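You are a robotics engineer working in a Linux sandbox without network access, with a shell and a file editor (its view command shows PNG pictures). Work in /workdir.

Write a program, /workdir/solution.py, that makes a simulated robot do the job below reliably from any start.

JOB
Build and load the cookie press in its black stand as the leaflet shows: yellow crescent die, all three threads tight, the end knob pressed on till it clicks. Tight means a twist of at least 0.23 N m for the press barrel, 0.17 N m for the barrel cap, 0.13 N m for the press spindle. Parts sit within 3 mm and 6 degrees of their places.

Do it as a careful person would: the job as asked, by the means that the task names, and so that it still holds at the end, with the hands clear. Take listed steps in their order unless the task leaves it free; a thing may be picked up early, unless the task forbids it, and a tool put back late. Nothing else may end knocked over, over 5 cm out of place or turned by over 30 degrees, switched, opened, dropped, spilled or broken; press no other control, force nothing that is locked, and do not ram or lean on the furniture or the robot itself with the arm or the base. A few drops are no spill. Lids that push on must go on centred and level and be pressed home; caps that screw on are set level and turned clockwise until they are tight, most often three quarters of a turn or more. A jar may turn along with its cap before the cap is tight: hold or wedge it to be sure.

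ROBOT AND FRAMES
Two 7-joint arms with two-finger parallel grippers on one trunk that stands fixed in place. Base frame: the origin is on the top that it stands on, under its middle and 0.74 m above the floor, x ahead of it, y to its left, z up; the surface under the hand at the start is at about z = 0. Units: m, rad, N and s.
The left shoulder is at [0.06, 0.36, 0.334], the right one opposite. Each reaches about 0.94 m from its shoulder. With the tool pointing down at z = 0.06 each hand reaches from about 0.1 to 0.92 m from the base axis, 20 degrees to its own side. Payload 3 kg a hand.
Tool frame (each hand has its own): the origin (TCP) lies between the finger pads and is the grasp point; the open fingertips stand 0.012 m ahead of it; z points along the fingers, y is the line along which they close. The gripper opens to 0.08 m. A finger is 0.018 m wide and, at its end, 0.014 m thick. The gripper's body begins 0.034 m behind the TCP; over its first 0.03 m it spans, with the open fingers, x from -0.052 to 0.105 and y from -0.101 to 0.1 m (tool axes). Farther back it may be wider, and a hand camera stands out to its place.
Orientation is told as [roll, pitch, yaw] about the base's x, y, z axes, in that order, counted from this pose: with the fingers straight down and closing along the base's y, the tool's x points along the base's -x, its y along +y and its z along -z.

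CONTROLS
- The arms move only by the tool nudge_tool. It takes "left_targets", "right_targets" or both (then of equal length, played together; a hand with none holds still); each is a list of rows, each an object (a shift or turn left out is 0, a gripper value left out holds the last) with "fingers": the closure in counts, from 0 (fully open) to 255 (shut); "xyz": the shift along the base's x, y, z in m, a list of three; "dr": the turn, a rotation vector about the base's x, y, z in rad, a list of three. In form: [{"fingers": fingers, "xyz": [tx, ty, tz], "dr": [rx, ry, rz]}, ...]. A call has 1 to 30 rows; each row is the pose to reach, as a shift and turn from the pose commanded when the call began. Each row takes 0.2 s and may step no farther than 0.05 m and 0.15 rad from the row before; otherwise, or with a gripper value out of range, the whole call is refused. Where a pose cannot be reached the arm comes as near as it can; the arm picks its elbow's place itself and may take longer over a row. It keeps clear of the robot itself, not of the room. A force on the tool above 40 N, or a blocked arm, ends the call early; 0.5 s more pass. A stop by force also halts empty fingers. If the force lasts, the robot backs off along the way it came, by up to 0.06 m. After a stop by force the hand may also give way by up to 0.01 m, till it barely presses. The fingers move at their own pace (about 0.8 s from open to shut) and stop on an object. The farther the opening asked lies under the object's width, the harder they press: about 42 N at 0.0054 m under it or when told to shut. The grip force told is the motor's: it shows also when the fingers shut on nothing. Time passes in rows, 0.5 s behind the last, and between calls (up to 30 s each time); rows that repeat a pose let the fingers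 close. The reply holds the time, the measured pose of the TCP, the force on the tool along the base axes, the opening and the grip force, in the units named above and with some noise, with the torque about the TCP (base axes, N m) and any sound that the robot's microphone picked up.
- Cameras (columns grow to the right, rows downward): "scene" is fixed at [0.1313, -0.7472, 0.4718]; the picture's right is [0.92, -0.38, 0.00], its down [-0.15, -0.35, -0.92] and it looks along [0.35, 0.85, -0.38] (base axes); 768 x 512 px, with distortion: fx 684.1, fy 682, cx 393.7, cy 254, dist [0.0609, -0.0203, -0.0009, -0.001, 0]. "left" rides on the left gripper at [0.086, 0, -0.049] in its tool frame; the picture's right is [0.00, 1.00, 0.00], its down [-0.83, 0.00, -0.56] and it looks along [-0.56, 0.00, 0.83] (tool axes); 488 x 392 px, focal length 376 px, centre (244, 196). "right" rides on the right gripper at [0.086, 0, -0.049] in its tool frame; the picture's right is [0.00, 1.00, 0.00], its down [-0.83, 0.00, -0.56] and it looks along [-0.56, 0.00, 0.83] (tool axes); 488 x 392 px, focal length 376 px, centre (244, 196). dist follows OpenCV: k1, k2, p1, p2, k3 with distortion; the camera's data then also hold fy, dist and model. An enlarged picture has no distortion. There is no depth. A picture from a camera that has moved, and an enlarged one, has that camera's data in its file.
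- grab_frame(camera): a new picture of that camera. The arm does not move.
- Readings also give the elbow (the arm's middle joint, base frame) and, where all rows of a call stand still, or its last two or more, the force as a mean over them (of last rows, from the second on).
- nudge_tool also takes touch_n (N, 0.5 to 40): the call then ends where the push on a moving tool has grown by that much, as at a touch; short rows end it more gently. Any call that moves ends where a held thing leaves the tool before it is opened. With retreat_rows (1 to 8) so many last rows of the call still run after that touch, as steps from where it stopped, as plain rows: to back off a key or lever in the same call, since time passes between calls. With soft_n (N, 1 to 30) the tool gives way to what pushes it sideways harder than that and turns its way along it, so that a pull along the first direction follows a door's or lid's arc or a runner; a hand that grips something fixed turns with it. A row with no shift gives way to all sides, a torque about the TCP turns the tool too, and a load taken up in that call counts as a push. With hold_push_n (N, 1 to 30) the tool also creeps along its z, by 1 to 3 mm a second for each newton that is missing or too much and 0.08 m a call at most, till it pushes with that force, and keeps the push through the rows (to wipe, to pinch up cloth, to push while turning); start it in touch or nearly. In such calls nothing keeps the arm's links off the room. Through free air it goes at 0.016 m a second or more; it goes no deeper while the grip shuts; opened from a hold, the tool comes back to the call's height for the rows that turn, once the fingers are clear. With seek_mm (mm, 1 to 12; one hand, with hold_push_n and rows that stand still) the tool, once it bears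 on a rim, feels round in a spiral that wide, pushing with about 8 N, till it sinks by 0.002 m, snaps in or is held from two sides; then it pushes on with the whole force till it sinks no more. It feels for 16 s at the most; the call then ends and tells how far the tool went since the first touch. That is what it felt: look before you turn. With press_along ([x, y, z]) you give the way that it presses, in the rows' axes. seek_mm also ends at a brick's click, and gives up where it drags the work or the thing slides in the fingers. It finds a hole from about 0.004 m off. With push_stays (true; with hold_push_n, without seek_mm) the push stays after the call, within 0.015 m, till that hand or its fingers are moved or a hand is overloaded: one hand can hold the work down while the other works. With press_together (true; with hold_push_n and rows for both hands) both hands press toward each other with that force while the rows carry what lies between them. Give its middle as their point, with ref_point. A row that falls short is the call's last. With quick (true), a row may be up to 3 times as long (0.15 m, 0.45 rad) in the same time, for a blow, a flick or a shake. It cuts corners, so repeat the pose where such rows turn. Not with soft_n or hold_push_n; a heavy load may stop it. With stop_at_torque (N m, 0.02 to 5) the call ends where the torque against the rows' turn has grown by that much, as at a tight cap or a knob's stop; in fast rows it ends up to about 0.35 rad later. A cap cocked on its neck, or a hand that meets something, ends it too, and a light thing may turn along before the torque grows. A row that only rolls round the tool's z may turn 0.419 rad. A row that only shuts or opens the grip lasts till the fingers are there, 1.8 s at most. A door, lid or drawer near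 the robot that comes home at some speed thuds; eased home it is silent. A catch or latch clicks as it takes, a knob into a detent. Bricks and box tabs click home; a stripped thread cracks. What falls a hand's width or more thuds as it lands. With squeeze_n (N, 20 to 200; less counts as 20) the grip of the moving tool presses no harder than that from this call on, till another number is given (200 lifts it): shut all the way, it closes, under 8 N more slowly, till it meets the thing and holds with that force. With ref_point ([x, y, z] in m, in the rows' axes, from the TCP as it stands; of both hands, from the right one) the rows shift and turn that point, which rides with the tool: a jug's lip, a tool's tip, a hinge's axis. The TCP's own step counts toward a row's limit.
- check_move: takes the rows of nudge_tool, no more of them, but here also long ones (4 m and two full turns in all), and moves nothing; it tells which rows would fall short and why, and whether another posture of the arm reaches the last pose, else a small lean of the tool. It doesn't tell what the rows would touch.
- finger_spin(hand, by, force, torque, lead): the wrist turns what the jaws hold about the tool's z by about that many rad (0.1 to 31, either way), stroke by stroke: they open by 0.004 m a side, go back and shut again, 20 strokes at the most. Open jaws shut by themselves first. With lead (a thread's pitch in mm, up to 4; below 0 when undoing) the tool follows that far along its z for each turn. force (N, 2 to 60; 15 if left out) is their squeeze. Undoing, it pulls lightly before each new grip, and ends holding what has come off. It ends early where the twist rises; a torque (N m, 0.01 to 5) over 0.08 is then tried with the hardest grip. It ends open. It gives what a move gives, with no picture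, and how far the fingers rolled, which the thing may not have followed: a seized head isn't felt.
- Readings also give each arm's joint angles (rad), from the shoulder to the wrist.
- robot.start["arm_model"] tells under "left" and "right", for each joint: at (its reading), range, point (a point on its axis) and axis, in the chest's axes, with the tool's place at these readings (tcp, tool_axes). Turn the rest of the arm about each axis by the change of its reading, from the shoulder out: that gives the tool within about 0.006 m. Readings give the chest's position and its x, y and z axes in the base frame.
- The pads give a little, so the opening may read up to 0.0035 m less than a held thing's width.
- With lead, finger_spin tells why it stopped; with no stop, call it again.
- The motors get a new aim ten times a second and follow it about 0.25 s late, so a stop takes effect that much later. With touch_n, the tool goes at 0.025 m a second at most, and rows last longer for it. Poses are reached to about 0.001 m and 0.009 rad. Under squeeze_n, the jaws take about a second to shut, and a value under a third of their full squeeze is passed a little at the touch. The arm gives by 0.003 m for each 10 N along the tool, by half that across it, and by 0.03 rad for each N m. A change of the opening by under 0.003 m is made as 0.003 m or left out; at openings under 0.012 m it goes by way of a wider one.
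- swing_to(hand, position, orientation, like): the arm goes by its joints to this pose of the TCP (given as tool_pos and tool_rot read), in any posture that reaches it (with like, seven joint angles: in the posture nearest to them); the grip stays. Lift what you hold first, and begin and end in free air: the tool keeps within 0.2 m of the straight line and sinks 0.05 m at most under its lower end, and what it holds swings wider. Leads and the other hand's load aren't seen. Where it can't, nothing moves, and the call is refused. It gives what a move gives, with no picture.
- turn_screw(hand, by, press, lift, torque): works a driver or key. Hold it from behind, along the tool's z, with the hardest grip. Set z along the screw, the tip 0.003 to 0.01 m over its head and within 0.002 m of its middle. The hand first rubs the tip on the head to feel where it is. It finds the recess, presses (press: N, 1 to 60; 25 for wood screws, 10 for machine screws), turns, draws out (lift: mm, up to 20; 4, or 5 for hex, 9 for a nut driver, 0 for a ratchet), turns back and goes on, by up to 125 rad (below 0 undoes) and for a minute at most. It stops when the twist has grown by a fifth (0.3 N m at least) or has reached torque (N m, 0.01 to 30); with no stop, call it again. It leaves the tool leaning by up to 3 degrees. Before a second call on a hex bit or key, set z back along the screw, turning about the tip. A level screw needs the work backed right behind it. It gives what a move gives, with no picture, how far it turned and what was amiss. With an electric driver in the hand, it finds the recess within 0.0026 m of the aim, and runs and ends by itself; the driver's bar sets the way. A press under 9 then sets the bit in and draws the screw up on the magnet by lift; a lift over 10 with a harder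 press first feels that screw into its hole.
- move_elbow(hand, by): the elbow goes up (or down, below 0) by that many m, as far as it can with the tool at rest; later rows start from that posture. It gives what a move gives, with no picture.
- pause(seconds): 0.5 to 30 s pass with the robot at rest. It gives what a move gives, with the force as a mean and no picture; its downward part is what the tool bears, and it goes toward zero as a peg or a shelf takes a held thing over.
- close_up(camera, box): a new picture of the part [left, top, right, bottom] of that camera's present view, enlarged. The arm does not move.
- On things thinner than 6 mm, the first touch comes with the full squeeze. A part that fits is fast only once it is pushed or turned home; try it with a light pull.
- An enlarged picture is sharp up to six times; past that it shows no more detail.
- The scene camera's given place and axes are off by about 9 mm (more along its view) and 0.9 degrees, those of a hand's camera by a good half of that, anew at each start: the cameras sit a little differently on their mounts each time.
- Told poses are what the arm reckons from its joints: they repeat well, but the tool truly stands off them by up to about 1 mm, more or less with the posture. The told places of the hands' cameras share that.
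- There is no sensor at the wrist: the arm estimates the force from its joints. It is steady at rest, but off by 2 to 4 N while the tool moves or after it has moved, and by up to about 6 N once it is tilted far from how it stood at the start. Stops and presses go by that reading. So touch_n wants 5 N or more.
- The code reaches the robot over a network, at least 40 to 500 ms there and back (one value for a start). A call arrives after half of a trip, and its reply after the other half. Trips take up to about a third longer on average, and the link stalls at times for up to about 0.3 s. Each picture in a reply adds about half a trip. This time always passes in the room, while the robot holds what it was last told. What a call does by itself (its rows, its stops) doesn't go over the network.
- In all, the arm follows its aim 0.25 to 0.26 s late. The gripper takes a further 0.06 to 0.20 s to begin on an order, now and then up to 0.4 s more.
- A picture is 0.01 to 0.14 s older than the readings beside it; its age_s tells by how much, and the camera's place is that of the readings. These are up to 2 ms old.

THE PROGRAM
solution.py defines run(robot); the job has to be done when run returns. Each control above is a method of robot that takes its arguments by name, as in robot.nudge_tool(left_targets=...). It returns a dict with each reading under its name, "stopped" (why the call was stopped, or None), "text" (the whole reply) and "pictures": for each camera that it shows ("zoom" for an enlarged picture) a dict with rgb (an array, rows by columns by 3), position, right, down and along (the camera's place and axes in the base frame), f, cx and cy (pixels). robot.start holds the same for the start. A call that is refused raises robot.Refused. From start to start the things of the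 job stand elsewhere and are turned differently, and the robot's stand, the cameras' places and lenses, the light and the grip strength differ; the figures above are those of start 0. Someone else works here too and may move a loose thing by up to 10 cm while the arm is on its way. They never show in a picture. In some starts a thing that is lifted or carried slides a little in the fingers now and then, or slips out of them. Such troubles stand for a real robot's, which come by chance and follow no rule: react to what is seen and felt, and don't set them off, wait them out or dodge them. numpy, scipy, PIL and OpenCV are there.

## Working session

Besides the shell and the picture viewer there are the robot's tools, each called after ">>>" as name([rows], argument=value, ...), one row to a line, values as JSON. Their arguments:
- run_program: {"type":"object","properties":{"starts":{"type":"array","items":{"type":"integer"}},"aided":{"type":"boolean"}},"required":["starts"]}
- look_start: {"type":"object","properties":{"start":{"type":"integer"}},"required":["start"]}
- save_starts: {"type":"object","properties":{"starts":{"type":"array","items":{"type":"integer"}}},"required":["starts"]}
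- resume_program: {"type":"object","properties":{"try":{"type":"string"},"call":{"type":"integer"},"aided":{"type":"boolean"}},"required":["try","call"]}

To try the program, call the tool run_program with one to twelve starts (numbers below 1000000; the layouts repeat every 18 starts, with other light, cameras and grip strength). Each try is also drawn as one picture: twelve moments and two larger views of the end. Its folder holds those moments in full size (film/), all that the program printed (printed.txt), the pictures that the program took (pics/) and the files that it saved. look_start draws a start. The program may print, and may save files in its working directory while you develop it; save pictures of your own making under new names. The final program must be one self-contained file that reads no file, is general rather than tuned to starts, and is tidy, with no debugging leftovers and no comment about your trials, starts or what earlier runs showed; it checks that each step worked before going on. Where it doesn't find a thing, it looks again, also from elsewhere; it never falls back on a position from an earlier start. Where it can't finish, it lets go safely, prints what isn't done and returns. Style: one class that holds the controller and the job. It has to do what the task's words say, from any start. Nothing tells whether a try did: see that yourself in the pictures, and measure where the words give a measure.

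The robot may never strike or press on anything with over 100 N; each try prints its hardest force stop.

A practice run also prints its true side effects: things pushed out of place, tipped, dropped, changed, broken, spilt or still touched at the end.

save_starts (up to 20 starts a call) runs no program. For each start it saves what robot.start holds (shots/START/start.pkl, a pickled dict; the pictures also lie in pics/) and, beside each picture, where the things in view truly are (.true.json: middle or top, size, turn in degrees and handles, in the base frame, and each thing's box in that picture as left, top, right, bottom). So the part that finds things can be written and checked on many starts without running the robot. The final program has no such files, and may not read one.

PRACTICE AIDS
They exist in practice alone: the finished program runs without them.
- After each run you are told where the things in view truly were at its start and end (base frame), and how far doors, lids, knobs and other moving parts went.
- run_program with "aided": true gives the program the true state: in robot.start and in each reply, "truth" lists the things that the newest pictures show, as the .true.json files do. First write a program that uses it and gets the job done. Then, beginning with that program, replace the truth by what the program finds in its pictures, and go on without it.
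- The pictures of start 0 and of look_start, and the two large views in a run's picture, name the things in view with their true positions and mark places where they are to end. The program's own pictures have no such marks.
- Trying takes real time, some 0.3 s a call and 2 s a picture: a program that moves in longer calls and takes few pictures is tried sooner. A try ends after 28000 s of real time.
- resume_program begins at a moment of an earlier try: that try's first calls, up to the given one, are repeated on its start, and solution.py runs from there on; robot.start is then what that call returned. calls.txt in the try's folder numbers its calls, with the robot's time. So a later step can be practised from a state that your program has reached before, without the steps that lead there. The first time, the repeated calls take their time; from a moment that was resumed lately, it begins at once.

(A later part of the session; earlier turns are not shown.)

```bash
cd /workdir; cat dev/src/00_head* dev/src/05_const* dev/src/10_geom*
```

```text
"""Builds and loads the cookie press in its stand.

The hand cameras are calibrated on the screws of the stand and map the table. Each part is
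then found by fitting its shape to the edges in the pictures, stood upright if need be, taken
from above and set on the press by touch. Poses are 4x4 matrices in the base frame.
"""
import functools
import itertools

import cv2
import numpy as np
from scipy import ndimage
from scipy.optimize import least_squares
from scipy.spatial.transform import Rotation

SIDE = {'left': 1, 'right': -1}
DOWN = np.diag([-1., 1., -1., 1.])  # the tool with its fingers straight down
LENS = np.array([.086, 0, -.049])  # the hand camera in the tool frame
LENS_LEAN = .598  # the angle between the fingers and that camera's line of sight
EYE = np.array([[0, -np.cos(LENS_LEAN), -np.sin(LENS_LEAN), 0], [1, 0, 0, 0],
                [0, -np.sin(LENS_LEAN), np.cos(LENS_LEAN), 0], [0, 0, 0, 1]])  # its axes
VIEW, FOCAL = np.array([488, 392]), 376  # its picture's size and focal length in pixels
FULL_OPENING = .08
SCREWS = np.array([(x, y, .0075) for x in (.035, -.035) for y in (.035, -.035)])  # on the stand

# A part's frame lies in the middle of its underside, with z up as it sits in the press.
# solid, holes: its prisms, each (bottom, top, half width, sides); 0 sides mean round, a box has two half widths.
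# tilts: the ways in which it may rest. grips: where on its axis to take it, and its width there; best first.
# slant: how far off its axis the fingers may point when it goes into the press.
# entry, rest, seat: its height as it meets the press, when it has gone in, and when it is home.
# A part without a rest goes in farther than the fingers can follow, and is let go over the rim.
PARTS = {
    'ring': dict(solid=[(.0007, .0198, .0277, 6)], holes=[(0, .0033, .0168, 0), (.0033, .02, .0243, 0)],
                 colour='red', tilts=(0, .35, 1.57, 2.8, 3.14), grips=[(.014, .0555), (.01, .0555)],
                 slant=.3, entry=.012, rest=.006, seat=.006),
    'die': dict(solid=[(0, .004, .022, 0)], holes=[], reversible=True,
                colour='yellow', tilts=(0, .35), grips=[(.0025, .044)],
                slant=.3, entry=.026, seat=.009),
    'barrel': dict(solid=[(0, .094, .023, 0), (.017, .0267, .0262, 0)], holes=[(0, .094, .0215, 0)], clear=True,
                   colour='pale', tilts=(0, 1.63, 3.14), grips=[(.073, .046), (.06, .046), (.047, .046), (.006, .046)],
                   slant=0, entry=.026, rest=.0195, seat=.013, twist=.55),
    'dough': dict(solid=[(.001, .051, .017, 0)], holes=[], reversible=True, soft=True,
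                  colour='yellow', tilts=(0, .3, 1.57), grips=[(.037, .0343), (.028, .0343)],
                  slant=.3, entry=.108, seat=.013, play=.005),
    'piston': dict(solid=[(.001, .011, .019, 0), (.011, .039, .0075, 0)], holes=[],
                   colour='pale', tilts=(0, .35, 1.95), grips=[(.032, .0145)],
                   slant=.3, entry=.108, seat=.065),
    'cap': dict(solid=[(.0005, .0155, .028, 0), (.0155, .03, .011, 0)], holes=[(0, .012, .0235, 0), (.012, .03, .0063, 0)],
                colour='red', tilts=(0, .35, 1.57, 2.5, 3.14), grips=[(.011, .056), (.007, .056)],
                slant=0, entry=.107, rest=.103, seat=.096, twist=.42),
    'spindle': dict(solid=[(0, .076, .005, 0), (.076, .085, .0112, 0), (.085, .099, .006, 6), (.099, .1085, .004, 0)], holes=[],
                    colour='steel', tilts=(0, 1.5), grips=[(.078, .0225)],
                    slant=1.6, entry=.126, rest=.114, seat=.105, twist=.3),
    'handle': dict(solid=[(.0005, .014, (.0445, .006), 4), (.0005, .014, .0142, 0)], holes=[(0, .014, .0063, 6)], reversible=True,
                   colour='black', tilts=(0, .45, 1.57), grips=[(.007, .028)],
                   slant=.3, entry=.215, rest=.191, seat=.191),
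    'knob': dict(solid=[(0, .013, .01, 0), (.005, .016, .008, 0)], holes=[(0, .002, .0043, 0)],
                 colour='red', tilts=(0, .5, 1.57, 3.14), grips=[(.009, .02), (.011, .02), (.005, .02)],
                 slant=1.1, entry=.215, rest=.2065, seat=.2055),
}
COLOURS = ['red', 'yellow', 'black', 'pale', 'steel']
TRUNK = [(0, 1.2, .05, 0), (0, .1, (.07, .09), 4)]
ARM_BASE = [(0, .36, .09, 0)]
STAND = [(0, .0075, (.042, .042), 4), (0, .012, .035, 0)]
MURKY = .058  # lower down in the barrel, nothing shows clearly through its wall
HOLDER = [(0, .03, .013, 0)]  # the wooden one that the spindle stands in
BOARD = .008  # its thickness
LEAFLET = [(0, .31, (.004, .214), 4)]  # its face, from the middle of its foot up the slope
LEAFLET_PROP = [(0, .2, (.05, .2), 4)]  # the room behind it
LEAFLET_LEAN = .524
CELL, LEVEL = .002, .004  # the table's map: the width of its cells and the step between its levels
GRID_CORNER, GRID = np.array([-.06, -.7, 0]), (390, 800)
TOPS = np.r_[BOARD:.05:.004, .05:.2:.012]  # the heights that the map tells apart for clutter
SURVEY = {  # where the cameras go to see the table: x, y, z and their lean
    'right': [(.36, -.4, .58, 0), (.24, -.32, .52, 0), (.18, -.24, .5, .5),
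              (.36, -.16, .58, 0), (.24, -.08, .52, 0), (.28, 0, .6, .45)],
    'left': [(.36, .56, .58, 0), (.28, .48, .6, .45), (.24, .4, .52, 0),
             (.36, .32, .58, 0), (.18, .24, .5, .5), (.24, .16, .52, 0)],
}
PARKED = np.array([.1, -.3, -1, 2, -.3, 1.2, -.8])  # an arm's joints when it is out of the way
PLAY = .014  # how much wider than a part the fingers open


def frame(place=(0, 0, 0), turn=(0, 0, 0)):
    """The pose at a place, turned by a rotation vector."""
    pose = np.eye(4)
    pose[:3, :3] = cv2.Rodrigues(np.array(turn, float))[0]
    pose[:3, 3] = place
    return pose


def rise(height):
    return frame((0, 0, height))


def spin(angle):
    return frame(turn=(0, 0, angle))


def pitch(angle):
    return frame(turn=(0, angle, 0))


def placed(pose, points):
    """Points of a pose's own frame (or of a stack of poses) in the frame outside it."""
    return points @ pose[..., :3, :3].swapaxes(-1, -2) + pose[..., None, :3, 3]


def turn_between(start, goal):
    return Rotation.from_matrix(goal[..., :3, :3] @ start[..., :3, :3].swapaxes(-1, -2)).as_rotvec()


def joint_distance(out, beyond):
    """The signed distance from a prism of what lies so far out from its sides and beyond its ends."""
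    return np.where((out > 0) & (beyond > 0), np.hypot(out, beyond), np.maximum(out, beyond))


def prism_distance(prism, points):
    """The signed distance of points from a prism, given in the prism's own frame."""
    bottom, top, across, sides = prism
    x, y = np.abs(points[..., 0]), np.abs(points[..., 1])
    if sides == 4:
        out = np.maximum(x - across[0], y - across[1])
    elif sides == 6:
        out = np.maximum(x, x / 2 + y * .866) - across
    else:
        out = np.hypot(x, y) - across
    return joint_distance(out, np.maximum(bottom - points[..., 2], points[..., 2] - top))


def distance(prisms, pose, points):
    """The signed distance of points from a body of prisms at a pose."""
    inside = (points - pose[:3, 3]) @ pose[:3, :3]
    return np.min([prism_distance(prism, inside) for prism in prisms], axis=0)


def finger_corners(opening):
    """The corners of the two fingers in the tool frame."""
    return np.array([[(x, side * (opening / 2 + y), z) for x in (-.009, .009)
                      for z, thick in ((.012, .014), (0, .016), (-.012, .022), (-.024, .027))
                      for y in (0, thick)] for side in (-1, 1)])


def hand_balls(opening):
    """Balls (x, y, z, radius) in the tool frame that cover the hand and its camera."""
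    fingers = np.pad(finger_corners(opening).reshape(-1, 3), ((0, 0), (0, 1)))
    palm = [(x, y, -.042, .011) for x in (-.014, .014) for y in np.linspace(-.095, .095, 9)]
    body = [(0, y, z, .03) for y in np.linspace(-.078, .078, 5) for z in (-.064, -.085)]
    rest = [(-.04, 0, -.064, .025), (.05, 0, -.078, .018), (.085, 0, -.067, .029),
            (0, 0, -.145, .068), (0, 0, -.207, .065)]
    return np.concatenate([fingers, palm, body, rest])


def view_pose(target, away, lean, yaw):
    """The tool pose whose camera looks at a target from so far away, leaning off the vertical."""
    tool = spin(yaw) @ pitch(LENS_LEAN - lean) @ DOWN
    sight = np.array([np.sin(lean) * np.cos(yaw), np.sin(lean) * np.sin(yaw), -np.cos(lean)])
    return frame(target - away * sight - tool[:3, :3] @ LENS) @ tool


def prism_edges(prism, eye, spacing):
    """Points along the edges of a prism, and their directions. A round one has its outline from an eye."""
    bottom, top, across, sides = prism
    if sides == 4:
        corners = np.array([(1, 1), (-1, 1), (-1, -1), (1, -1)]) * across
    else:
        count = sides or int(2 * np.pi * across / spacing) + 4
        angles = (np.arange(count) + .5) * 2 * np.pi / count
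        corners = np.c_[np.cos(angles), np.sin(angles)] * across / np.cos(np.pi / count)
    uprights = corners
    if not sides:
        angles = np.arctan2(eye[1], eye[0]) + np.arccos(across / max(np.hypot(*eye[:2]), across)) * np.array([-1, 1])
        uprights = np.c_[np.cos(angles), np.sin(angles)] * across
    starts = np.concatenate([np.c_[corners, np.full(len(corners), z)] for z in (bottom, top)]
                            + [np.c_[uprights, np.full(len(uprights), bottom)]])
    rim = np.c_[np.roll(corners, -1, 0) - corners, np.zeros(len(corners))]
    runs = np.concatenate([rim, rim, np.tile([0, 0, top - bottom], (len(uprights), 1))])
    lengths = np.linalg.norm(runs, axis=1)
    counts = np.maximum(np.int32(lengths / spacing), 1)
    edge = np.repeat(np.arange(len(runs)), counts)
    along = (np.arange(len(edge)) - (np.cumsum(counts) - counts)[edge] + .5) / counts[edge]
    return starts[edge] + runs[edge] * along[:, None], (runs / lengths[:, None])[edge]


def visible_edges(shape, eye, spacing):
    """The points and directions of a shape's edges that an eye sees, all in the shape's frame."""
    edges = ([prism_edges(prism, eye, spacing) for prism in shape['solid']]
             + [prism_edges(hole, eye, spacing * min(hole[2] / .012, 1)) for hole in shape['holes']])
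    points, directions = (np.concatenate(column) for column in zip(*edges))
    sight = (eye - points) / np.linalg.norm(eye - points, axis=1, keepdims=True)
    rays = points + sight * (.0004 * np.arange(14) ** 2)[:, None, None]
    depth = depth_in(shape, rays)
    seen = ((depth.min(0) > -.0001) | shape.get('clear', False)) & (np.abs(depth[0]) < .0001)
    return points[seen], directions[seen]


def height_of(shape):
    return max(prism[1] for prism in shape['solid'])


def corners_of(prisms, spacing=.006):
    """Points on the edges of a body's prisms."""
    return np.concatenate([prism_edges(prism, np.array([1., 0, 0]), spacing)[0] for prism in prisms])


def depth_in(shape, points):
    """The signed distance of points from a shape with its holes, in the shape's frame."""
    return np.max([distance(shape['solid'], np.eye(4), points)]
                  + [-prism_distance(hole, points) for hole in shape['holes']], axis=0)


@functools.cache
def templates(name):
    """The ways in which a part may rest: poses over the origin, and the map's entries that speak for each.

    An entry is a layer of the map, a level and a shift in cells. There are three sets for each pose:
    the edges, the part's own colour, and the surroundings, which should not have that colour.
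    """
    shape = PARTS[name]
    corners = corners_of(shape['solid'])
    spacing = len(corners) * .006 / 110
    cloud = np.random.default_rng(0).uniform(corners.min(0), corners.max(0), (4000, 3))
    inner = cloud[depth_in(dict(shape, holes=[]) if name == 'barrel' else shape, cloud) < -.0006][:30]
    colour = 4 + COLOURS.index(shape['colour'])
    found = []
    for tilt in shape['tilts']:
        tipped = frame(turn=(tilt, 0, 0)) @ rise(-height_of(shape) / 2)
        tipped = rise(-placed(tipped, corners)[:, 2].min()) @ tipped
        points, directions = visible_edges(shape, (np.array([0, 0, 3]) - tipped[:3, 3]) @ tipped[:3, :3], spacing)
        points, directions = placed(tipped, points), directions @ tipped[:3, :3].T
        points, directions = (column[np.abs(directions[:, 2]) < .8] for column in (points, directions))
        normals = np.cross(directions, (0, 0, 1))
        beside = np.r_[points + .006 * normals, points - .006 * normals]
        plumb = beside + np.arange(-.11, .11, .003)[:, None, None] * (0, 0, 1)
        outer = beside[distance(shape['solid'], tipped, plumb).min(0) > .003]
        alike = np.sin(tilt) < .1 and not shape['solid'][0][3]
        for yaw in np.linspace(0, 2 * np.pi, 1 if alike else int(800 * np.abs(points[:, :2]).max()) + 4, endpoint=False):
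            layers = np.round((np.arctan2(normals[:, 1], normals[:, 0]) + yaw) * 4 / np.pi) % 4
            sets = []
            for layer, places in ((layers, points), (colour, placed(tipped, inner)), (-1, outer[::len(outer) // 24 + 1])):
                cells = np.round(placed(spin(yaw), places)[:, (2, 0, 1)] / (LEVEL, CELL, CELL))
                sets.append(np.int32(np.c_[np.broadcast_to(layer, len(cells)), cells]))
            found.append((spin(yaw) @ tipped, sets))
    return found


def middle_of(name, pose):
    return placed(pose, np.array([[0, 0, height_of(PARTS[name]) / 2]]))[0]


def underside_of(name, pose):
    return placed(pose, corners_of(PARTS[name]['solid']))[:, 2].min()


def tilt_of(pose):
    return np.arccos(np.clip(pose[..., 2, 2], -1, 1))


def reversed_pose(name, pose):
    """A part's pose, turned end for end about its middle."""
    return pose @ rise(height_of(PARTS[name])) @ frame(turn=(np.pi, 0, 0))


def other_rests(name, pose):
    """A pose, and the unlike ways in which a part might rest in the same place."""
    poses = [pose, reversed_pose(name, pose)]
    for rest, _ in templates(name):
        if all(rest[:3, 2] @ other[:3, 2] < .85 for other in poses):
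            poses.append(frame((*middle_of(name, pose)[:2], max(underside_of(name, pose), 0))) @ rest)
    return poses


def part_balls(name, grip):
    """Balls in the tool frame on the edges of a part that is held at a pose."""
    return np.pad(placed(grip, corners_of(PARTS[name]['solid'], .015)), ((0, 0), (0, 1)))


def yaw_of(pose):
    return np.arctan2(pose[1, 0], pose[0, 0])


def centred(name, grip):
    """A part's pose in the tool once the fingers have closed on it: its axis lies midway between them."""
    axis = grip[:3, 2] * (1, 0, 1)
    grip = frame(turn=np.cross(grip[:3, 2], axis / np.linalg.norm(axis))) @ grip
    return frame((0, -grip[1, 3], 0)) @ grip
```

```bash
cd /workdir; cat dev/src/20_motion*
```

```text
class CookiePress:
    """The controller of both arms, and the job."""

    def __init__(self, robot):
        self.robot = robot
        self.now = robot.start
        self.chest = np.array(robot.start['chest position'])
        self.arm = {hand: {key: np.array(value, float) for key, value in model.items()}
                    for hand, model in robot.start['arm_model'].items()}
        for arm in self.arm.values():
            arm['range'][5, 0] = .25  # folded farther, the hand would come too near the forearm
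        self.mount = {hand: np.eye(4) for hand in SIDE}  # corrections of the cameras' told poses
        self.fixtures = [(TRUNK, np.eye(4))] + [(ARM_BASE, frame((*arm['point'][0, :2], 0)))
                                                for arm in self.arm.values()]
        self.wall = max(self.tool(hand)[0, 3] for hand in SIDE) + .08  # no hand goes farther ahead
        self.stand = None
        self.leaflets = []  # the poses of their feet
        self.clutter = None  # for each cell of the map and each height, how far off the nearest clutter is
        self.spots = []  # free, level places
        self.where = {}  # the pose of each part that stands somewhere
        self.done = []  # the parts that are home
        self.held = None  # the hand that holds a part, the part's name and its pose in the tool
        self.width = None  # that of the held part between the fingers
        self.fastened = False  # whether the part in work was felt to tighten or heard to click
        self.failed = []  # the grasps at it that went wrong
        self.surveys = 0  # how often the table has been looked over

    # Readings and plain moves

    def call(self, control, **arguments):
        self.now = getattr(self.robot, control)(**arguments)
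        return self.now

    def joints(self, hand):
        return np.array(self.now[hand + '_joint angles'])

    def tool(self, hand):
        turn = Rotation.from_euler('xyz', self.now[hand + '_tool_rot']).as_rotvec()
        return frame(self.now[hand + '_tool_pos'], turn) @ DOWN

    def glide(self, hand, goal, step=.015, **options):
        """Moves the tool straight to a pose. Returns why it was stopped, if it was."""
        start = self.tool(hand)
        shift, turn = goal[:3, 3] - start[:3, 3], turn_between(start, goal)
        count = int(np.clip(max(np.linalg.norm(shift) / step, np.linalg.norm(turn) / .1) + 1, 1, 30))
        rows = [{'xyz': list(shift * part), 'dr': list(turn * part)}
                for part in np.arange(1, count + 1) / count]
        return self.call('nudge_tool', **{hand + '_targets': rows}, **options)['stopped']

    def settle(self, hand, goal):
        """Moves the tool through free air to a pose, and takes up what it falls short by."""
        for _ in range(3):
            stopped = self.glide(hand, goal)
            tool = self.tool(hand)
            miss = max(np.linalg.norm((goal - tool)[:3, 3]), .08 * np.linalg.norm(turn_between(tool, goal)))
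            if stopped or miss < .0008:
                break
        if stopped or miss > .003:
            raise RuntimeError(f'the {hand} hand did not get to its place: {stopped or "it fell short"}')

    def open_to(self, hand, opening, **options):
        counts = int(round(255 * (1 - np.clip(opening / FULL_OPENING, 0, 1))))
        self.call('nudge_tool', **{hand + '_targets': [{'fingers': counts}] * 3}, **options)

    # Kinematics and free space

    def forward(self, hand, joints):
        """The tool's poses, and the points and axes of the joints, for rows of joint angles."""
        arm = self.arm[hand]
        link = np.tile(frame(self.chest), (len(joints), 1, 1))
        points, axes = [], []
        for angles, point, axis in zip((joints - arm['at']).T, arm['point'], arm['axis']):
            points.append(placed(link, point[None])[:, 0])
            axes.append(link[:, :3, :3] @ axis)
            link[:, :3, :3] = link[:, :3, :3] @ Rotation.from_rotvec(np.outer(angles, axis)).as_matrix()
            link[:, :3, 3] = points[-1] - link[:, :3, :3] @ point
        tool = frame(arm['tcp'], Rotation.from_matrix(arm['tool_axes'].T).as_rotvec())
        return link @ tool, np.stack(points, 1), np.stack(axes, 1)

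    def inverse(self, hand, goals, joints, ease=.3):
        """Joint angles for tool poses, from first guesses, and a cost: inf where out of reach."""
        low, high = self.arm[hand]['range'].T
        for left in range(40, -1, -1):
            tools, points, axes = self.forward(hand, joints)
            miss = np.c_[goals[:, :3, 3] - tools[:, :3, 3], .3 * turn_between(tools, goals)]
            rates = np.concatenate([np.cross(axes, tools[:, None, :3, 3] - points), .3 * axes], 2)
            grade = rates.swapaxes(1, 2) @ rates
            outward = (2 * joints - low - high) / (high - low)
            drift = -ease * (outward ** 7 + outward * [0, 0, .5, 0, .3, 0, 0]) * (left > 8)
            wanted = miss - np.einsum('nji,nj->ni', rates, drift)
            step = drift + (rates @ np.linalg.solve(grade + 3e-4 * np.eye(6), wanted[..., None]))[..., 0]
            step /= np.maximum(1, np.abs(step).max(1, keepdims=True) / .4)
            joints = np.clip(joints + step, low + .04, high - .04)
        slack = np.minimum(joints - low, high - joints)
        stiffest = np.sqrt(np.abs(np.linalg.eigvalsh(grade)[:, 0]))
        cost = (np.maximum(0, 1 - slack / .45).sum(1) * 3 + np.maximum(0, 1 - stiffest / .07) * 6
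                + .4 * np.abs(joints[:, 2]) + .3 * np.abs(joints[:, 4]))
        return joints, np.where(np.linalg.norm(miss, axis=1) < .001, cost, np.inf)

    def gap(self, points, without=()):
        """How far points are from the nearest thing, leaving out the parts named."""
        bodies = self.fixtures + [(PARTS[name]['solid'], pose) for name, pose in self.where.items()
                                  if name not in without]
        gaps = [distance(prisms, pose, points) for prisms, pose in bodies]
        gaps += [points[..., 2], self.wall - points[..., 0]]
        if self.clutter is None:  # nothing is known of the table yet, so keep well above it
            gaps.append(points[..., 2] - np.clip(points[..., 0] - .18, .12, .28))
        else:
            cells = np.clip(np.int32((points - GRID_CORNER)[..., :2] / CELL + .5), 0, np.array(GRID) - 1)
            gaps.append(joint_distance(self.clutter[cells[..., 0], cells[..., 1]], points[..., 2:] - TOPS).min(-1))
        return np.min(gaps, axis=0)

    def balls(self, hand):
        """The balls that cover a hand as it is now, with what it holds."""
        balls = hand_balls(self.now[hand + '_opening'])
        if self.held and self.held[0] == hand:
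            balls = np.r_[balls, part_balls(*self.held[1:])]
        return balls

    def hand_gap(self, tools, balls, without=()):
        return (self.gap(placed(tools, balls[:, :3]), without) - balls[:, 3]).min(-1)

    def arm_line(self, hand, joints):
        """Points along an arm: three across its shoulder, then the forearm from the elbow on, and the palm."""
        tools, points, axes = self.forward(hand, joints)
        shoulder = points[:, 1:2] + np.linspace(-.07, .07, 3)[:, None] * axes[:, 1:2]
        forearm = points[:, 3:4] + np.linspace(0, 1, 5)[:, None] * (points[:, 4:5] - points[:, 3:4])
        return np.concatenate([shoulder, forearm, placed(tools, np.array([[0, 0, -.07]]))], 1)

    def arm_gap(self, hand, joints, parked=True):
        """How much room the forearm has to spare from the nearest thing, and the arm from the other arm."""
        other, = set(SIDE) - {hand}
        ours = self.arm_line(hand, joints)[:, 3:]
        theirs = self.arm_line(other, (PARKED if parked else self.joints(other))[None])
        apart = np.linalg.norm(ours[:, :, None] - theirs, axis=-1) - np.repeat([.2, .24], [3, 6])
        return np.minimum((self.gap(ours[:, :-1]) - [.085, .09, .09, .085, .07]).min(1), apart.min((1, 2)))

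    def postures(self, hand, goals):
        """The best free posture for each tool pose, and its cost: inf where there is none."""
        goals, now = np.array(goals), self.joints(hand)
        arm = self.arm[hand]
        seeds = np.tile([now] + [[0, .2, elbow, 2, 0, 1, roll] for elbow, roll in
                                 ((0, -2.4), (0, .8), (.9, -.8), (-.9, -.8))], (len(goals), 1, 1))
        wrists = placed(goals, np.array([[0, 0, -.2]]))[:, 0] - arm['point'][0]
        seeds[:, 1:, 0] = (np.arctan2(wrists[:, 1], wrists[:, 0]) * arm['axis'][0, 2])[:, None]
        joints, cost = self.inverse(hand, np.repeat(goals, 5, 0), seeds.reshape(-1, 7))
        cost += np.abs(joints - now) @ [.4, .4, .3, .3, .3, .3, .15]
        room = self.arm_gap(hand, joints)
        cost += np.where(room < .01, np.inf, 150 * np.maximum(.03 - room, 0))
        best = cost.reshape(-1, 5).argmin(1) + 5 * np.arange(len(goals))
        return joints[best], cost[best]

    def route(self, hand, goal):
        """Postures between which the joints can go straight, from now to a goal; None if blocked."""
        ends, balls = np.array([self.joints(hand), goal]), self.balls(hand)
        tools = self.forward(hand, ends)[0]
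        nodes = [ends]
        for height in (.04, .09, .16, .26):
            raised, cost = self.inverse(hand, rise(height) @ tools, ends, ease=0)
            nodes.append(raised[np.isfinite(cost)])
        over = [frame((.33, y * SIDE[hand], .38)) @ spin(yaw) @ DOWN for y in (0, .3) for yaw in (-1, 1)]
        high, cost = self.postures(hand, over)
        nodes = np.concatenate(nodes + [high[np.isfinite(cost)]])
        margin = np.clip(.8 * self.hand_gap(tools, balls).min(), .002, .012)
        known = {}

        def free(a, b):
            if (a, b) not in known:
                path = np.linspace(nodes[a], nodes[b], int(np.abs(nodes[b] - nodes[a]).max() / .025) + 4)
                known[a, b] = (self.hand_gap(self.forward(hand, path)[0], balls).min() >= margin
                               and self.arm_gap(hand, path[2:], parked=False).min() > 0)
            return known[a, b]

        ways = [(0, *via, 1) for count in range(4)
                for via in itertools.permutations(range(2, len(nodes)), count)]
        ways.sort(key=lambda way: np.linalg.norm(np.diff(nodes[list(way)], axis=0), axis=1).sum() + .5 * len(way))
        for way in ways:
            if all(free(a, b) for a, b in zip(way, way[1:])):
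                return nodes[list(way[1:])]
        return None

    def swing(self, hand, joints):
        """Goes straight in the joints to a posture, in as many hops as keep the tool near a line."""
        path = np.linspace(self.joints(hand), joints, 11)
        tools = self.forward(hand, path)[0]
        places = tools[:, :3, 3]
        strays = np.linalg.norm(places - np.linspace(places[0], places[-1], 11), axis=1).max()
        if strays > .15 or min(places[0, 2], places[-1, 2]) - places[:, 2].min() > .03:
            self.swing(hand, path[5])
            return self.swing(hand, joints)
        angles = Rotation.from_matrix((tools[-1] @ DOWN)[:3, :3]).as_euler('xyz')
        stopped = self.call('swing_to', hand=hand, position=list(places[-1]), orientation=list(angles),
                            like=list(joints))['stopped']
        if stopped:
            raise RuntimeError(f'the {hand} arm was stopped on its way: {stopped}')

    def travel(self, hand, joints):
        """Takes an arm through free air to a posture. Tells whether there was a way."""
        if self.hand_gap(self.tool(hand), self.balls(hand)) < .006:  # back out first
            self.glide(hand, self.tool(hand) @ rise(-.04), step=.008)
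        way = self.route(hand, joints)
        if way is None:
            return False
        try:
            for posture in way:
                self.swing(hand, posture)
        except self.robot.Refused:
            return False
        return True

    def park(self, hand):
        """Takes an arm up and out to its own side, unless it is there."""
        if np.abs(self.joints(hand) - PARKED).max() > .25 and not self.travel(hand, PARKED):
            raise RuntimeError(f'the {hand} arm finds no way aside')

    def reach(self, goals, extra=0, hands=tuple(SIDE)):
        """Takes a hand to the cheapest tool pose that it can get to. Returns the hand and the pose's index, or None."""
        choices = []
        for hand in hands:
            free = np.flatnonzero(self.hand_gap(np.array(goals), self.balls(hand)) > .006)
            if len(free):
                joints, cost = self.postures(hand, np.array(goals)[free])
                choices += zip(cost + np.broadcast_to(extra, len(goals))[free], itertools.repeat(hand), free, joints)
        for cost, hand, index, joints in sorted(choices, key=lambda choice: choice[0])[:8]:
            if np.isfinite(cost):
                self.park(*set(SIDE) - {hand})
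                if self.travel(hand, joints):
                    return hand, index
        return None
```

```bash
cd /workdir; cat dev/src/30_vision* dev/src/35_fit* dev/src/40_map*
```

```text
    # Pictures

    def picture(self, hand, target=None, size=None):
        """A picture of a hand's camera; with a target, enlarged to so wide a field round it."""
        if target is None:
            shot = self.robot.grab_frame(camera=hand)['pictures'][hand]
        else:
            x, y, depth = (target - placed(self.tool(hand), LENS[None])[0]) @ (self.tool(hand) @ EYE)[:3, :3]
            half = np.minimum(FOCAL * size / depth / 2 * VIEW / VIEW[1], VIEW / 2)
            middle = np.clip(VIEW / 2 + FOCAL * np.array([x, y]) / depth, half, VIEW - half)
            box = [int(round(edge)) for edge in (*(middle - half), *(middle + half))]
            shot = self.robot.close_up(camera=hand, box=box)['pictures']['zoom']
        axes = Rotation.from_matrix(np.c_[shot['right'], shot['down'], shot['along']]).as_rotvec()
        view = {'hand': hand, 'told': frame(shot['position'], axes), 'rgb': np.asarray(shot['rgb']),
                'lens': np.array([[shot['f'], 0, shot['cx'] - .5], [0, shot['f'], shot['cy'] - .5], [0, 0, 1]]),
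                'tool': self.tool(hand), 'opening': self.now[hand + '_opening']}
        clear = np.ones(view['rgb'].shape[:2], np.uint8)
        for finger in placed(view['tool'], finger_corners(view['opening'])):
            cv2.fillConvexPoly(clear, cv2.convexHull(np.int32(self.project(view, finger))), 0)
        view['clear'] = cv2.erode(clear, np.ones((9, 9))) > 0
        view['contrast'] = np.float32(view['rgb'] @ np.array([[.33, .33, .33], [1, -1, 0], [0, 1, -1]]).T)
        view['contrast'][~view['clear']] = np.nan
        return view

    def camera(self, view):
        return view['told'] @ self.mount[view['hand']]

    def project(self, view, points):
        camera = self.camera(view)
        rays = (points - camera[:3, 3]) @ camera[:3, :3] @ view['lens'].T
        return rays[..., :2] / np.maximum(rays[..., 2:], 1e-6)

    def from_above(self, view, image, corner, cell, shape):
        """An image of a view, laid on a level grid (x down, y across) that starts at a corner."""
        camera = self.camera(view)
        onto = view['lens'] @ camera[:3, :3].T @ np.c_[(0, cell, 0), (cell, 0, 0), corner - camera[:3, 3]]
        return cv2.warpPerspective(image, onto, tuple(shape[::-1]), flags=cv2.INTER_LINEAR | cv2.WARP_INVERSE_MAP)

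    def match_stand(self, view, corner, cell, shape, half):
        """A view's brightness on a grid, and how well the stand's plate with its screws fits at each place."""
        offsets = np.abs(np.mgrid[-half:half + 1, -half:half + 1]) * cell
        plate = np.float32(offsets.max(0) > .042) + .7 * np.float32(np.hypot(*(offsets - SCREWS[0, 0])) < .004)
        grey = self.from_above(view, np.float32(view['rgb']).mean(2), corner, cell, shape)
        return grey, np.pad(cv2.matchTemplate(grey, plate, cv2.TM_CCOEFF_NORMED), half)

    def find_stand(self, views):
        corner = np.array([0, -.5, SCREWS[0, 2]])
        score = sum(np.maximum(self.match_stand(view, corner, .002, (300, 500), 24)[1] - .5, 0) for view in views)
        return np.r_[corner[:2] + .002 * np.array(ndimage.maximum_position(cv2.GaussianBlur(score, (0, 0), 3))), 0]

    def screw_heads(self, view, stand):
        """The screws of the stand that a view shows, as pairs of their number and their pixel."""
        cell, corner = .0003, stand + (-.069, -.069, SCREWS[0, 2])
        grey, score = self.match_stand(view, corner, cell, (460, 460), 132)
        middle = np.array(ndimage.maximum_position(score))
        heads = []
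        for number, screw in enumerate(SCREWS if score.max() > .4 else []):
            centre = middle + screw[:2] / cell
            patch = cv2.GaussianBlur(cv2.getRectSubPix(grey, (51, 51), centre[::-1].tolist()), (0, 0), 1)
            level = .65 * np.percentile(patch, 25) + .35 * np.median(patch[19:32, 19:32])
            labels, _ = ndimage.label(patch > level)
            head = ndimage.binary_fill_holes(labels == labels[25, 25])
            if labels[25, 25] and .0033 < np.sqrt(head.sum() / np.pi) * cell < .0046:
                place = corner + np.r_[(centre - 25 + ndimage.center_of_mass(head)) * cell, 0]
                heads.append((number, self.project(view, place)))
        return heads

    def fit_mount(self, hand, views, stand):
        """Fits a camera's place on its hand, and the stand's pose, to the screws in some views."""
        sightings = [(view, *head) for view in views for head in self.screw_heads(view, stand)]

        def misses(values):
            self.mount[hand] = frame(values[:3], values[3:6])
            screws = placed(frame((*values[6:8], 0), (0, 0, values[8])), SCREWS)
            off = [(self.project(view, screws[number]) - pixel) / view['lens'][0, 0]
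                   * np.linalg.norm(view['told'][:3, 3] - stand) for view, number, pixel in sightings]
            return np.r_[np.ravel(off), .02 * values[:3], .005 * values[3:6]] * 1000

        fit = least_squares(misses, np.r_[np.zeros(6), stand[:2], 0], loss='soft_l1', f_scale=.2, x_scale=.001)
        good = np.hypot(*misses(fit.x)[:-6].reshape(-1, 2).T) < .7
        return frame((*fit.x[6:8], 0), (0, 0, fit.x[8])) if good.sum() >= 16 else None

    # Fitting shapes to pictures

    def edge_matches(self, view, shape, pose, reach):
        """Looks across each visible edge of a shape, as far as reach, for an edge in a picture.

        Returns the edges' points, the normals of the planes of sight on which they should lie,
        how far they are off these planes, and how distinct the edges found are.
        """
        eye = self.camera(view)[:3, 3]
        points, directions = visible_edges(shape, (eye - pose[:3, 3]) @ pose[:3, :3], .002)
        points, directions = placed(pose, points), directions @ pose[:3, :3].T
        if np.hypot(*(pose - self.stand)[:2, 3]) < .03:  # the press may hide some of it
            rays = points + (eye - points) * (.002 * np.arange(1, 14) ** 2)[:, None, None]
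            for other in self.done:
                hidden = depth_in(PARTS[other], placed(np.linalg.inv(self.where[other]), rays)).min(0) < -.0005
                if PARTS[other].get('clear'):
                    hidden = points[:, 2] < MURKY
                points, directions, rays = points[~hidden], directions[~hidden], rays[:, ~hidden]
        if not len(points):
            return points, points, np.zeros(0), np.zeros(0)
        normals = np.cross(directions, points - eye)
        normals /= np.linalg.norm(normals, axis=1, keepdims=True)
        pixel = np.linalg.norm(pose[:3, 3] - eye) / view['lens'][0, 0]
        step = max(pixel / 2, reach / 14)
        offsets = np.arange(-int(reach / step) - 5, int(reach / step) + 6) * step
        lines = points[:, None] + normals[:, None] * offsets[:, None]
        pixels = np.float32([self.project(view, lines + directions[:, None] * side) for side in (-.0005, .0005)])
        profiles = sum(cv2.remap(view['contrast'], row, None, cv2.INTER_LINEAR, borderValue=[np.nan] * 4)
                       for row in pixels) / 2
        slopes = ndimage.gaussian_filter1d(profiles, max(.8 * pixel / step, .7), axis=1, order=1)
        shown = np.isfinite(slopes).all((1, 2))
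        slopes = np.linalg.norm(slopes, axis=2) / (profiles[..., 0].mean(1, keepdims=True) + 40)
        slopes = np.nan_to_num(slopes) * max(2.5 * pixel / step, 2)
        middle = slopes[:, 1:-1]
        peaks = (middle >= slopes[:, :-2]) & (middle > slopes[:, 2:])
        worth = peaks * middle / (middle + .1) * np.exp(-(offsets[1:-1] / reach) ** 2)
        best = worth.argmax(1)
        before, peak, after = (slopes[np.arange(len(best)), best + shift] for shift in range(3))
        off = offsets[best + 1] + step * np.clip((after - before) / (4 * peak - 2 * before - 2 * after + 1e-9), -.5, .5)
        distinct = (worth.max(1) > 0) * peak ** 2 / (peak ** 2 + .04 ** 2)
        return points[shown], normals[shown], off[shown], distinct[shown]

    def fit(self, shape, pose, views, reaches, slack=(.01,) * 3 + (.3,) * 3, about=None):
        """Moves a shape from a pose until its edges lie on those of some views.

        The slack tells how far the pose may be off along and about the axes of the frame given,
        else those of the shape's middle. Returns the pose and how well each of its edge points was found.
        """
        about = pose @ rise(height_of(shape) / 2) if about is None else about
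        start, moved = pose, np.zeros(6)
        for reach in reaches:
            points, normals, off, distinct = (np.concatenate(column) for column in
                                              zip(*(self.edge_matches(view, shape, pose, reach) for view in views)))
            if len(points) < 12:
                return pose, np.zeros(1)
            rates = np.c_[normals @ about[:3, :3], np.cross(points - about[:3, 3], normals) @ about[:3, :3]]
            wanted, left = off + rates @ moved, off
            for spread in reach * np.array([1, .6, .4, .3]):
                weights = distinct / (1 + (left / spread) ** 2) ** 2 / (3 * spread) ** 2
                moved = np.linalg.solve(rates.T * weights @ rates + np.diag(np.array(slack) ** -2.),
                                        rates.T * weights @ wanted)
                left = wanted - rates @ moved
            pose = about @ frame(moved[:3], moved[3:]) @ np.linalg.inv(about) @ start
        return pose, distinct * np.exp(-(left / reaches[-1] * 2) ** 2)

    def best_fit(self, name, poses, views):
        """The pose of a part that close views bear out best, starting from each of some. None if there is none."""
        shape = PARTS[name]
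        fits = [self.fit(shape, pose, views, (.006, .004, .003, .002, .0012, .0008)) for pose in poses]
        enough = .26 if shape.get('clear') else .4
        fits = [((found - enough).sum(), pose) for pose, found in fits if underside_of(name, pose) > -.005]
        score, pose = max(fits, key=lambda fit: fit[0], default=(0, None))
        if score <= 0:
            return None
        return reversed_pose(name, pose) if shape.get('reversible') and pose[2, 2] < 0 else pose

    # The map of the table

    def outline(self, view, bodies, margin):
        """The pixels of a view that some bodies cover, with a margin in pixels."""
        mask = np.zeros(view['clear'].shape, np.uint8)
        for prisms, pose in bodies:
            for prism in prisms:
                pixels = np.clip(self.project(view, placed(pose, corners_of([prism]))), -9999, 9999)
                cv2.fillConvexPoly(mask, cv2.convexHull(np.int32(np.round(pixels))), 1)
        return ndimage.distance_transform_edt(1 - mask) <= margin if mask.any() else mask > 0

    def layers(self, views, images, heights):
        """Lays an image of each view on the map at each height, and averages the views that see a cell."""
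        images = [np.float32(np.dstack([image, view['clear']]) * view['clear'][..., None])
                  for view, image in zip(views, images)]
        for height in heights:
            total = np.zeros(GRID + images[0].shape[2:], np.float32)
            for view, image in zip(views, images):
                total += self.from_above(view, image, GRID_CORNER + (0, 0, height), CELL, GRID)
            yield total[..., :-1] / (total[..., -1:] + .5)

    def find_leaflets(self, views):
        """The poses of the leaflets' feet, from the five lines that run up each of them."""
        def shifted(image, shift):
            return cv2.warpAffine(image, np.c_[np.eye(2), -shift[::-1] / CELL], GRID[::-1])

        lines = []
        for view in views:
            grey = cv2.GaussianBlur(np.log(np.float32(view['rgb']).mean(2) + 25), (0, 0), .7)
            lines.append(np.minimum(cv2.morphologyEx(grey, cv2.MORPH_BLACKHAT, np.ones((1, 7))) / .08, 1) - .25)
        heights, yaws, scores = np.arange(.015, .235, .012), np.radians(np.arange(-20, 21)), []
        stack = list(self.layers(views, lines, heights))
        for yaw in yaws:
            back, across = spin(yaw)[:2, :2].T
            slope = sum(shifted(layer, back * height * np.tan(LEAFLET_LEAN)) for layer, height in zip(stack, heights))
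            scores.append(sum(shifted(slope, across * .101 * line) for line in range(-2, 3)) / 5 / len(heights))
        scores, feet = np.array(scores), []
        scores[:, :int((self.stand[0, 3] - GRID_CORNER[0]) / CELL)] = 0
        while scores.max() > .035:
            turn, x, y = ndimage.maximum_position(scores)
            feet.append(frame(GRID_CORNER + (x * CELL, y * CELL, 0), (0, 0, yaws[turn])))
            scores[:, :, max(y - 200, 0):y + 200] = 0
        return feet

    def sort_colours(self, views):
        """Notes for each view where it shows each colour, wood, and anything but wood or table."""
        for hand in SIDE:
            own = [view for view in views if view['hand'] == hand]
            tones = [cv2.GaussianBlur(np.log(np.float32(view['rgb']) + 8), (0, 0), .8)
                     @ np.float32([[0, 1, 0], [1, -1, 0], [0, 1, -1]]).T for view in own]
            for view, tone in zip(own, tones):
                white = np.median(np.array(tones)[:, ::8, ::8, 1:], axis=(0, 1, 2))
                light, red, yellow = np.moveaxis(tone - (np.percentile(tone[..., 0], 75), *white), 2, 0)
                warm, strength = red + yellow + .15 * light, np.hypot(red, yellow)
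                black = (light < -.6) & (warm < -.12) & (strength < .25)
                view['wood'] = (yellow > .08) & (red > .4 * yellow) & (red < 1.2 * yellow)
                view['things'] = ~view['wood'] & ((warm < -.07) | (strength > .2))
                view['colours'] = np.dstack([(red > .3) & (yellow < .6 * red),
                                             (yellow > .22) & (red > 0) & (red < .4 * yellow), black,
                                             (strength < .25) & (light > -.55),
                                             (strength < .14) & (warm < -.04) & ~black])

    def chart(self, views):
        """The map's layers at each level: edges that face four ways, then the colours."""
        images = []
        for view in views:
            contrast = cv2.GaussianBlur(np.nan_to_num(view['contrast']), (0, 0), 1.1)
            right, down = self.camera(view)[0, :2] + 1j * self.camera(view)[1, :2]
            slopes = cv2.Sobel(contrast, -1, 1, 0) * right + cv2.Sobel(contrast, -1, 0, 1) * down
            squares = (slopes / (contrast[..., :1] + 40) / 8) ** 2
            edges = squares.sum(2) / (np.abs(squares).sum(2) + .012 ** 2)
            images.append(np.dstack([edges.real, edges.imag, view['colours'], view['things']]))
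        levels = [np.int8(100 * np.dstack([layer[..., :2], -layer[..., :2], layer[..., 2:]]))
                  for layer in self.layers(views, images, np.arange(0, .136, LEVEL))]
        return np.moveaxis(levels, 3, 0).copy()

    def match_map(self, name, chart, corner, size):
        """For each way in which a part may rest, its pose over a corner cell and its scores from there on."""
        for pose, sets in templates(name):
            for lift in (0, 3):
                shares = []
                for entries in sets:
                    total = np.zeros(size, np.int16)
                    for layer, level, x, y in (entries + (0, lift, *corner)).tolist():
                        total += chart[layer, level, x:x + size[0], y:y + size[1]]
                    shares.append(total / np.float32(100 * len(entries)))
                edges, inner, outer = shares
                scores = np.maximum(edges, 0) * (inner - 1.5 * outer)
                yield frame(GRID_CORNER + (*(CELL * np.array(corner)), LEVEL * lift)) @ pose, scores

    def guesses(self, name, chart):
        """Poses of a part that fit the map well, with their scores: a few unlike ones at each of the best places."""
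        border = 40
        best = functools.reduce(np.maximum, (scores for _, scores in self.match_map(
            name, chart, (border, border), np.array(GRID) - 2 * border)))
        found, enough = [], .6 * best.max()
        for _ in range(4):
            x, y = ndimage.maximum_position(best)
            if best[x, y] <= enough:
                break
            best[max(x - 8, 0):x + 9, max(y - 8, 0):y + 9] = 0
            near = [(scores.max(), frame((*np.multiply(ndimage.maximum_position(scores), CELL), 0)) @ pose)
                    for pose, scores in self.match_map(name, chart, (x + border - 5, y + border - 5), (11, 11))]
            unlike = []
            for score, pose in sorted(near, key=lambda guess: -guess[0]):
                if score > enough and all(pose[:3, 2] @ other[:3, 2] < .8 for _, other in unlike):
                    unlike.append((score, pose))
            found += unlike[:6]
        return found

    def locate(self, name, chart, views):
        """The likeliest pose of a loose part in the views of a survey, or None."""
        best, enough = None, .03
        for score, guess in self.guesses(name, chart):
            seeing = [view for view in views
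                      if (np.abs(self.project(view, middle_of(name, guess)) - VIEW / 2) < VIEW / 2).all()]
            if seeing:
                pose, found = self.fit(PARTS[name], guess, seeing, (.005, .004, .003, .002, .0015))
                taken = any(distance(PARTS[other]['solid'], there, middle_of(name, pose)) < .002
                            for other, there in self.where.items())
                if score * found.mean() > enough and -.006 < underside_of(name, pose) < .03 and not taken:
                    best, enough = pose, score * found.mean()
        return best

    def map_clutter(self, views):
        """Maps the boards and whatever stands where all views show something else than ground, and the free spots."""
        parts = [(PARTS[name]['solid'], pose) for name, pose in self.where.items()] + [(STAND, self.stand)]
        things = [view['things'] & ~self.outline(view, parts, 3) for view in views]
        ground = [np.dstack([view['wood'], ~view['wood'] & ~view['things']]) for view in views]
        wood, table = np.moveaxis(next(self.layers(views, ground, [BOARD])), 2, 0)
        filled, solid = [], np.zeros(GRID, bool)
        for top, layer in zip(TOPS, self.layers(views, things, TOPS - .004)):
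            seen = ndimage.binary_opening(layer[..., 0] > .62)
            solid = seen if top < .025 else seen & ndimage.binary_dilation(solid)
            filled.append(solid)
        filled[0] = filled[0] | ndimage.binary_fill_holes(wood > .3)
        filled = np.uint8(np.logical_or.accumulate(filled[::-1])[::-1])
        self.clutter = CELL * np.dstack([np.minimum(cv2.distanceTransform(1 - level, cv2.DIST_L2, 5), 200)
                                         - cv2.distanceTransform(level, cv2.DIST_L2, 5) for level in filled])
        self.spots = []
        for height, share in ((BOARD, wood), (0, table)):
            level = cv2.distanceTransform(np.uint8(share > .62), cv2.DIST_L2, 5) > .04 / CELL
            self.spots += [GRID_CORNER + (*(cell * 8 * CELL), height) for cell in np.argwhere(level[::8, ::8])]

    def map_table(self, views):
        """Finds the loose parts, the larger ones first, and then maps the rest."""
        printed = [([(.018, .31, (.001, .21), 4)], foot @ pitch(LEAFLET_LEAN)) for foot in self.leaflets]
        for view in views:
            view['clear'] &= ~self.outline(view, printed, 0)
        self.sort_colours(views)
        chart = self.chart(views)
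        self.where = {name: self.where[name] for name in self.done}
        for name in ('ring', 'cap', 'die', 'dough', 'handle', 'piston', 'barrel', 'spindle', 'knob'):
            pose = None if name in self.done else self.locate(name, chart, views)
            if pose is not None:
                self.where[name] = pose
        self.map_clutter(views)
```

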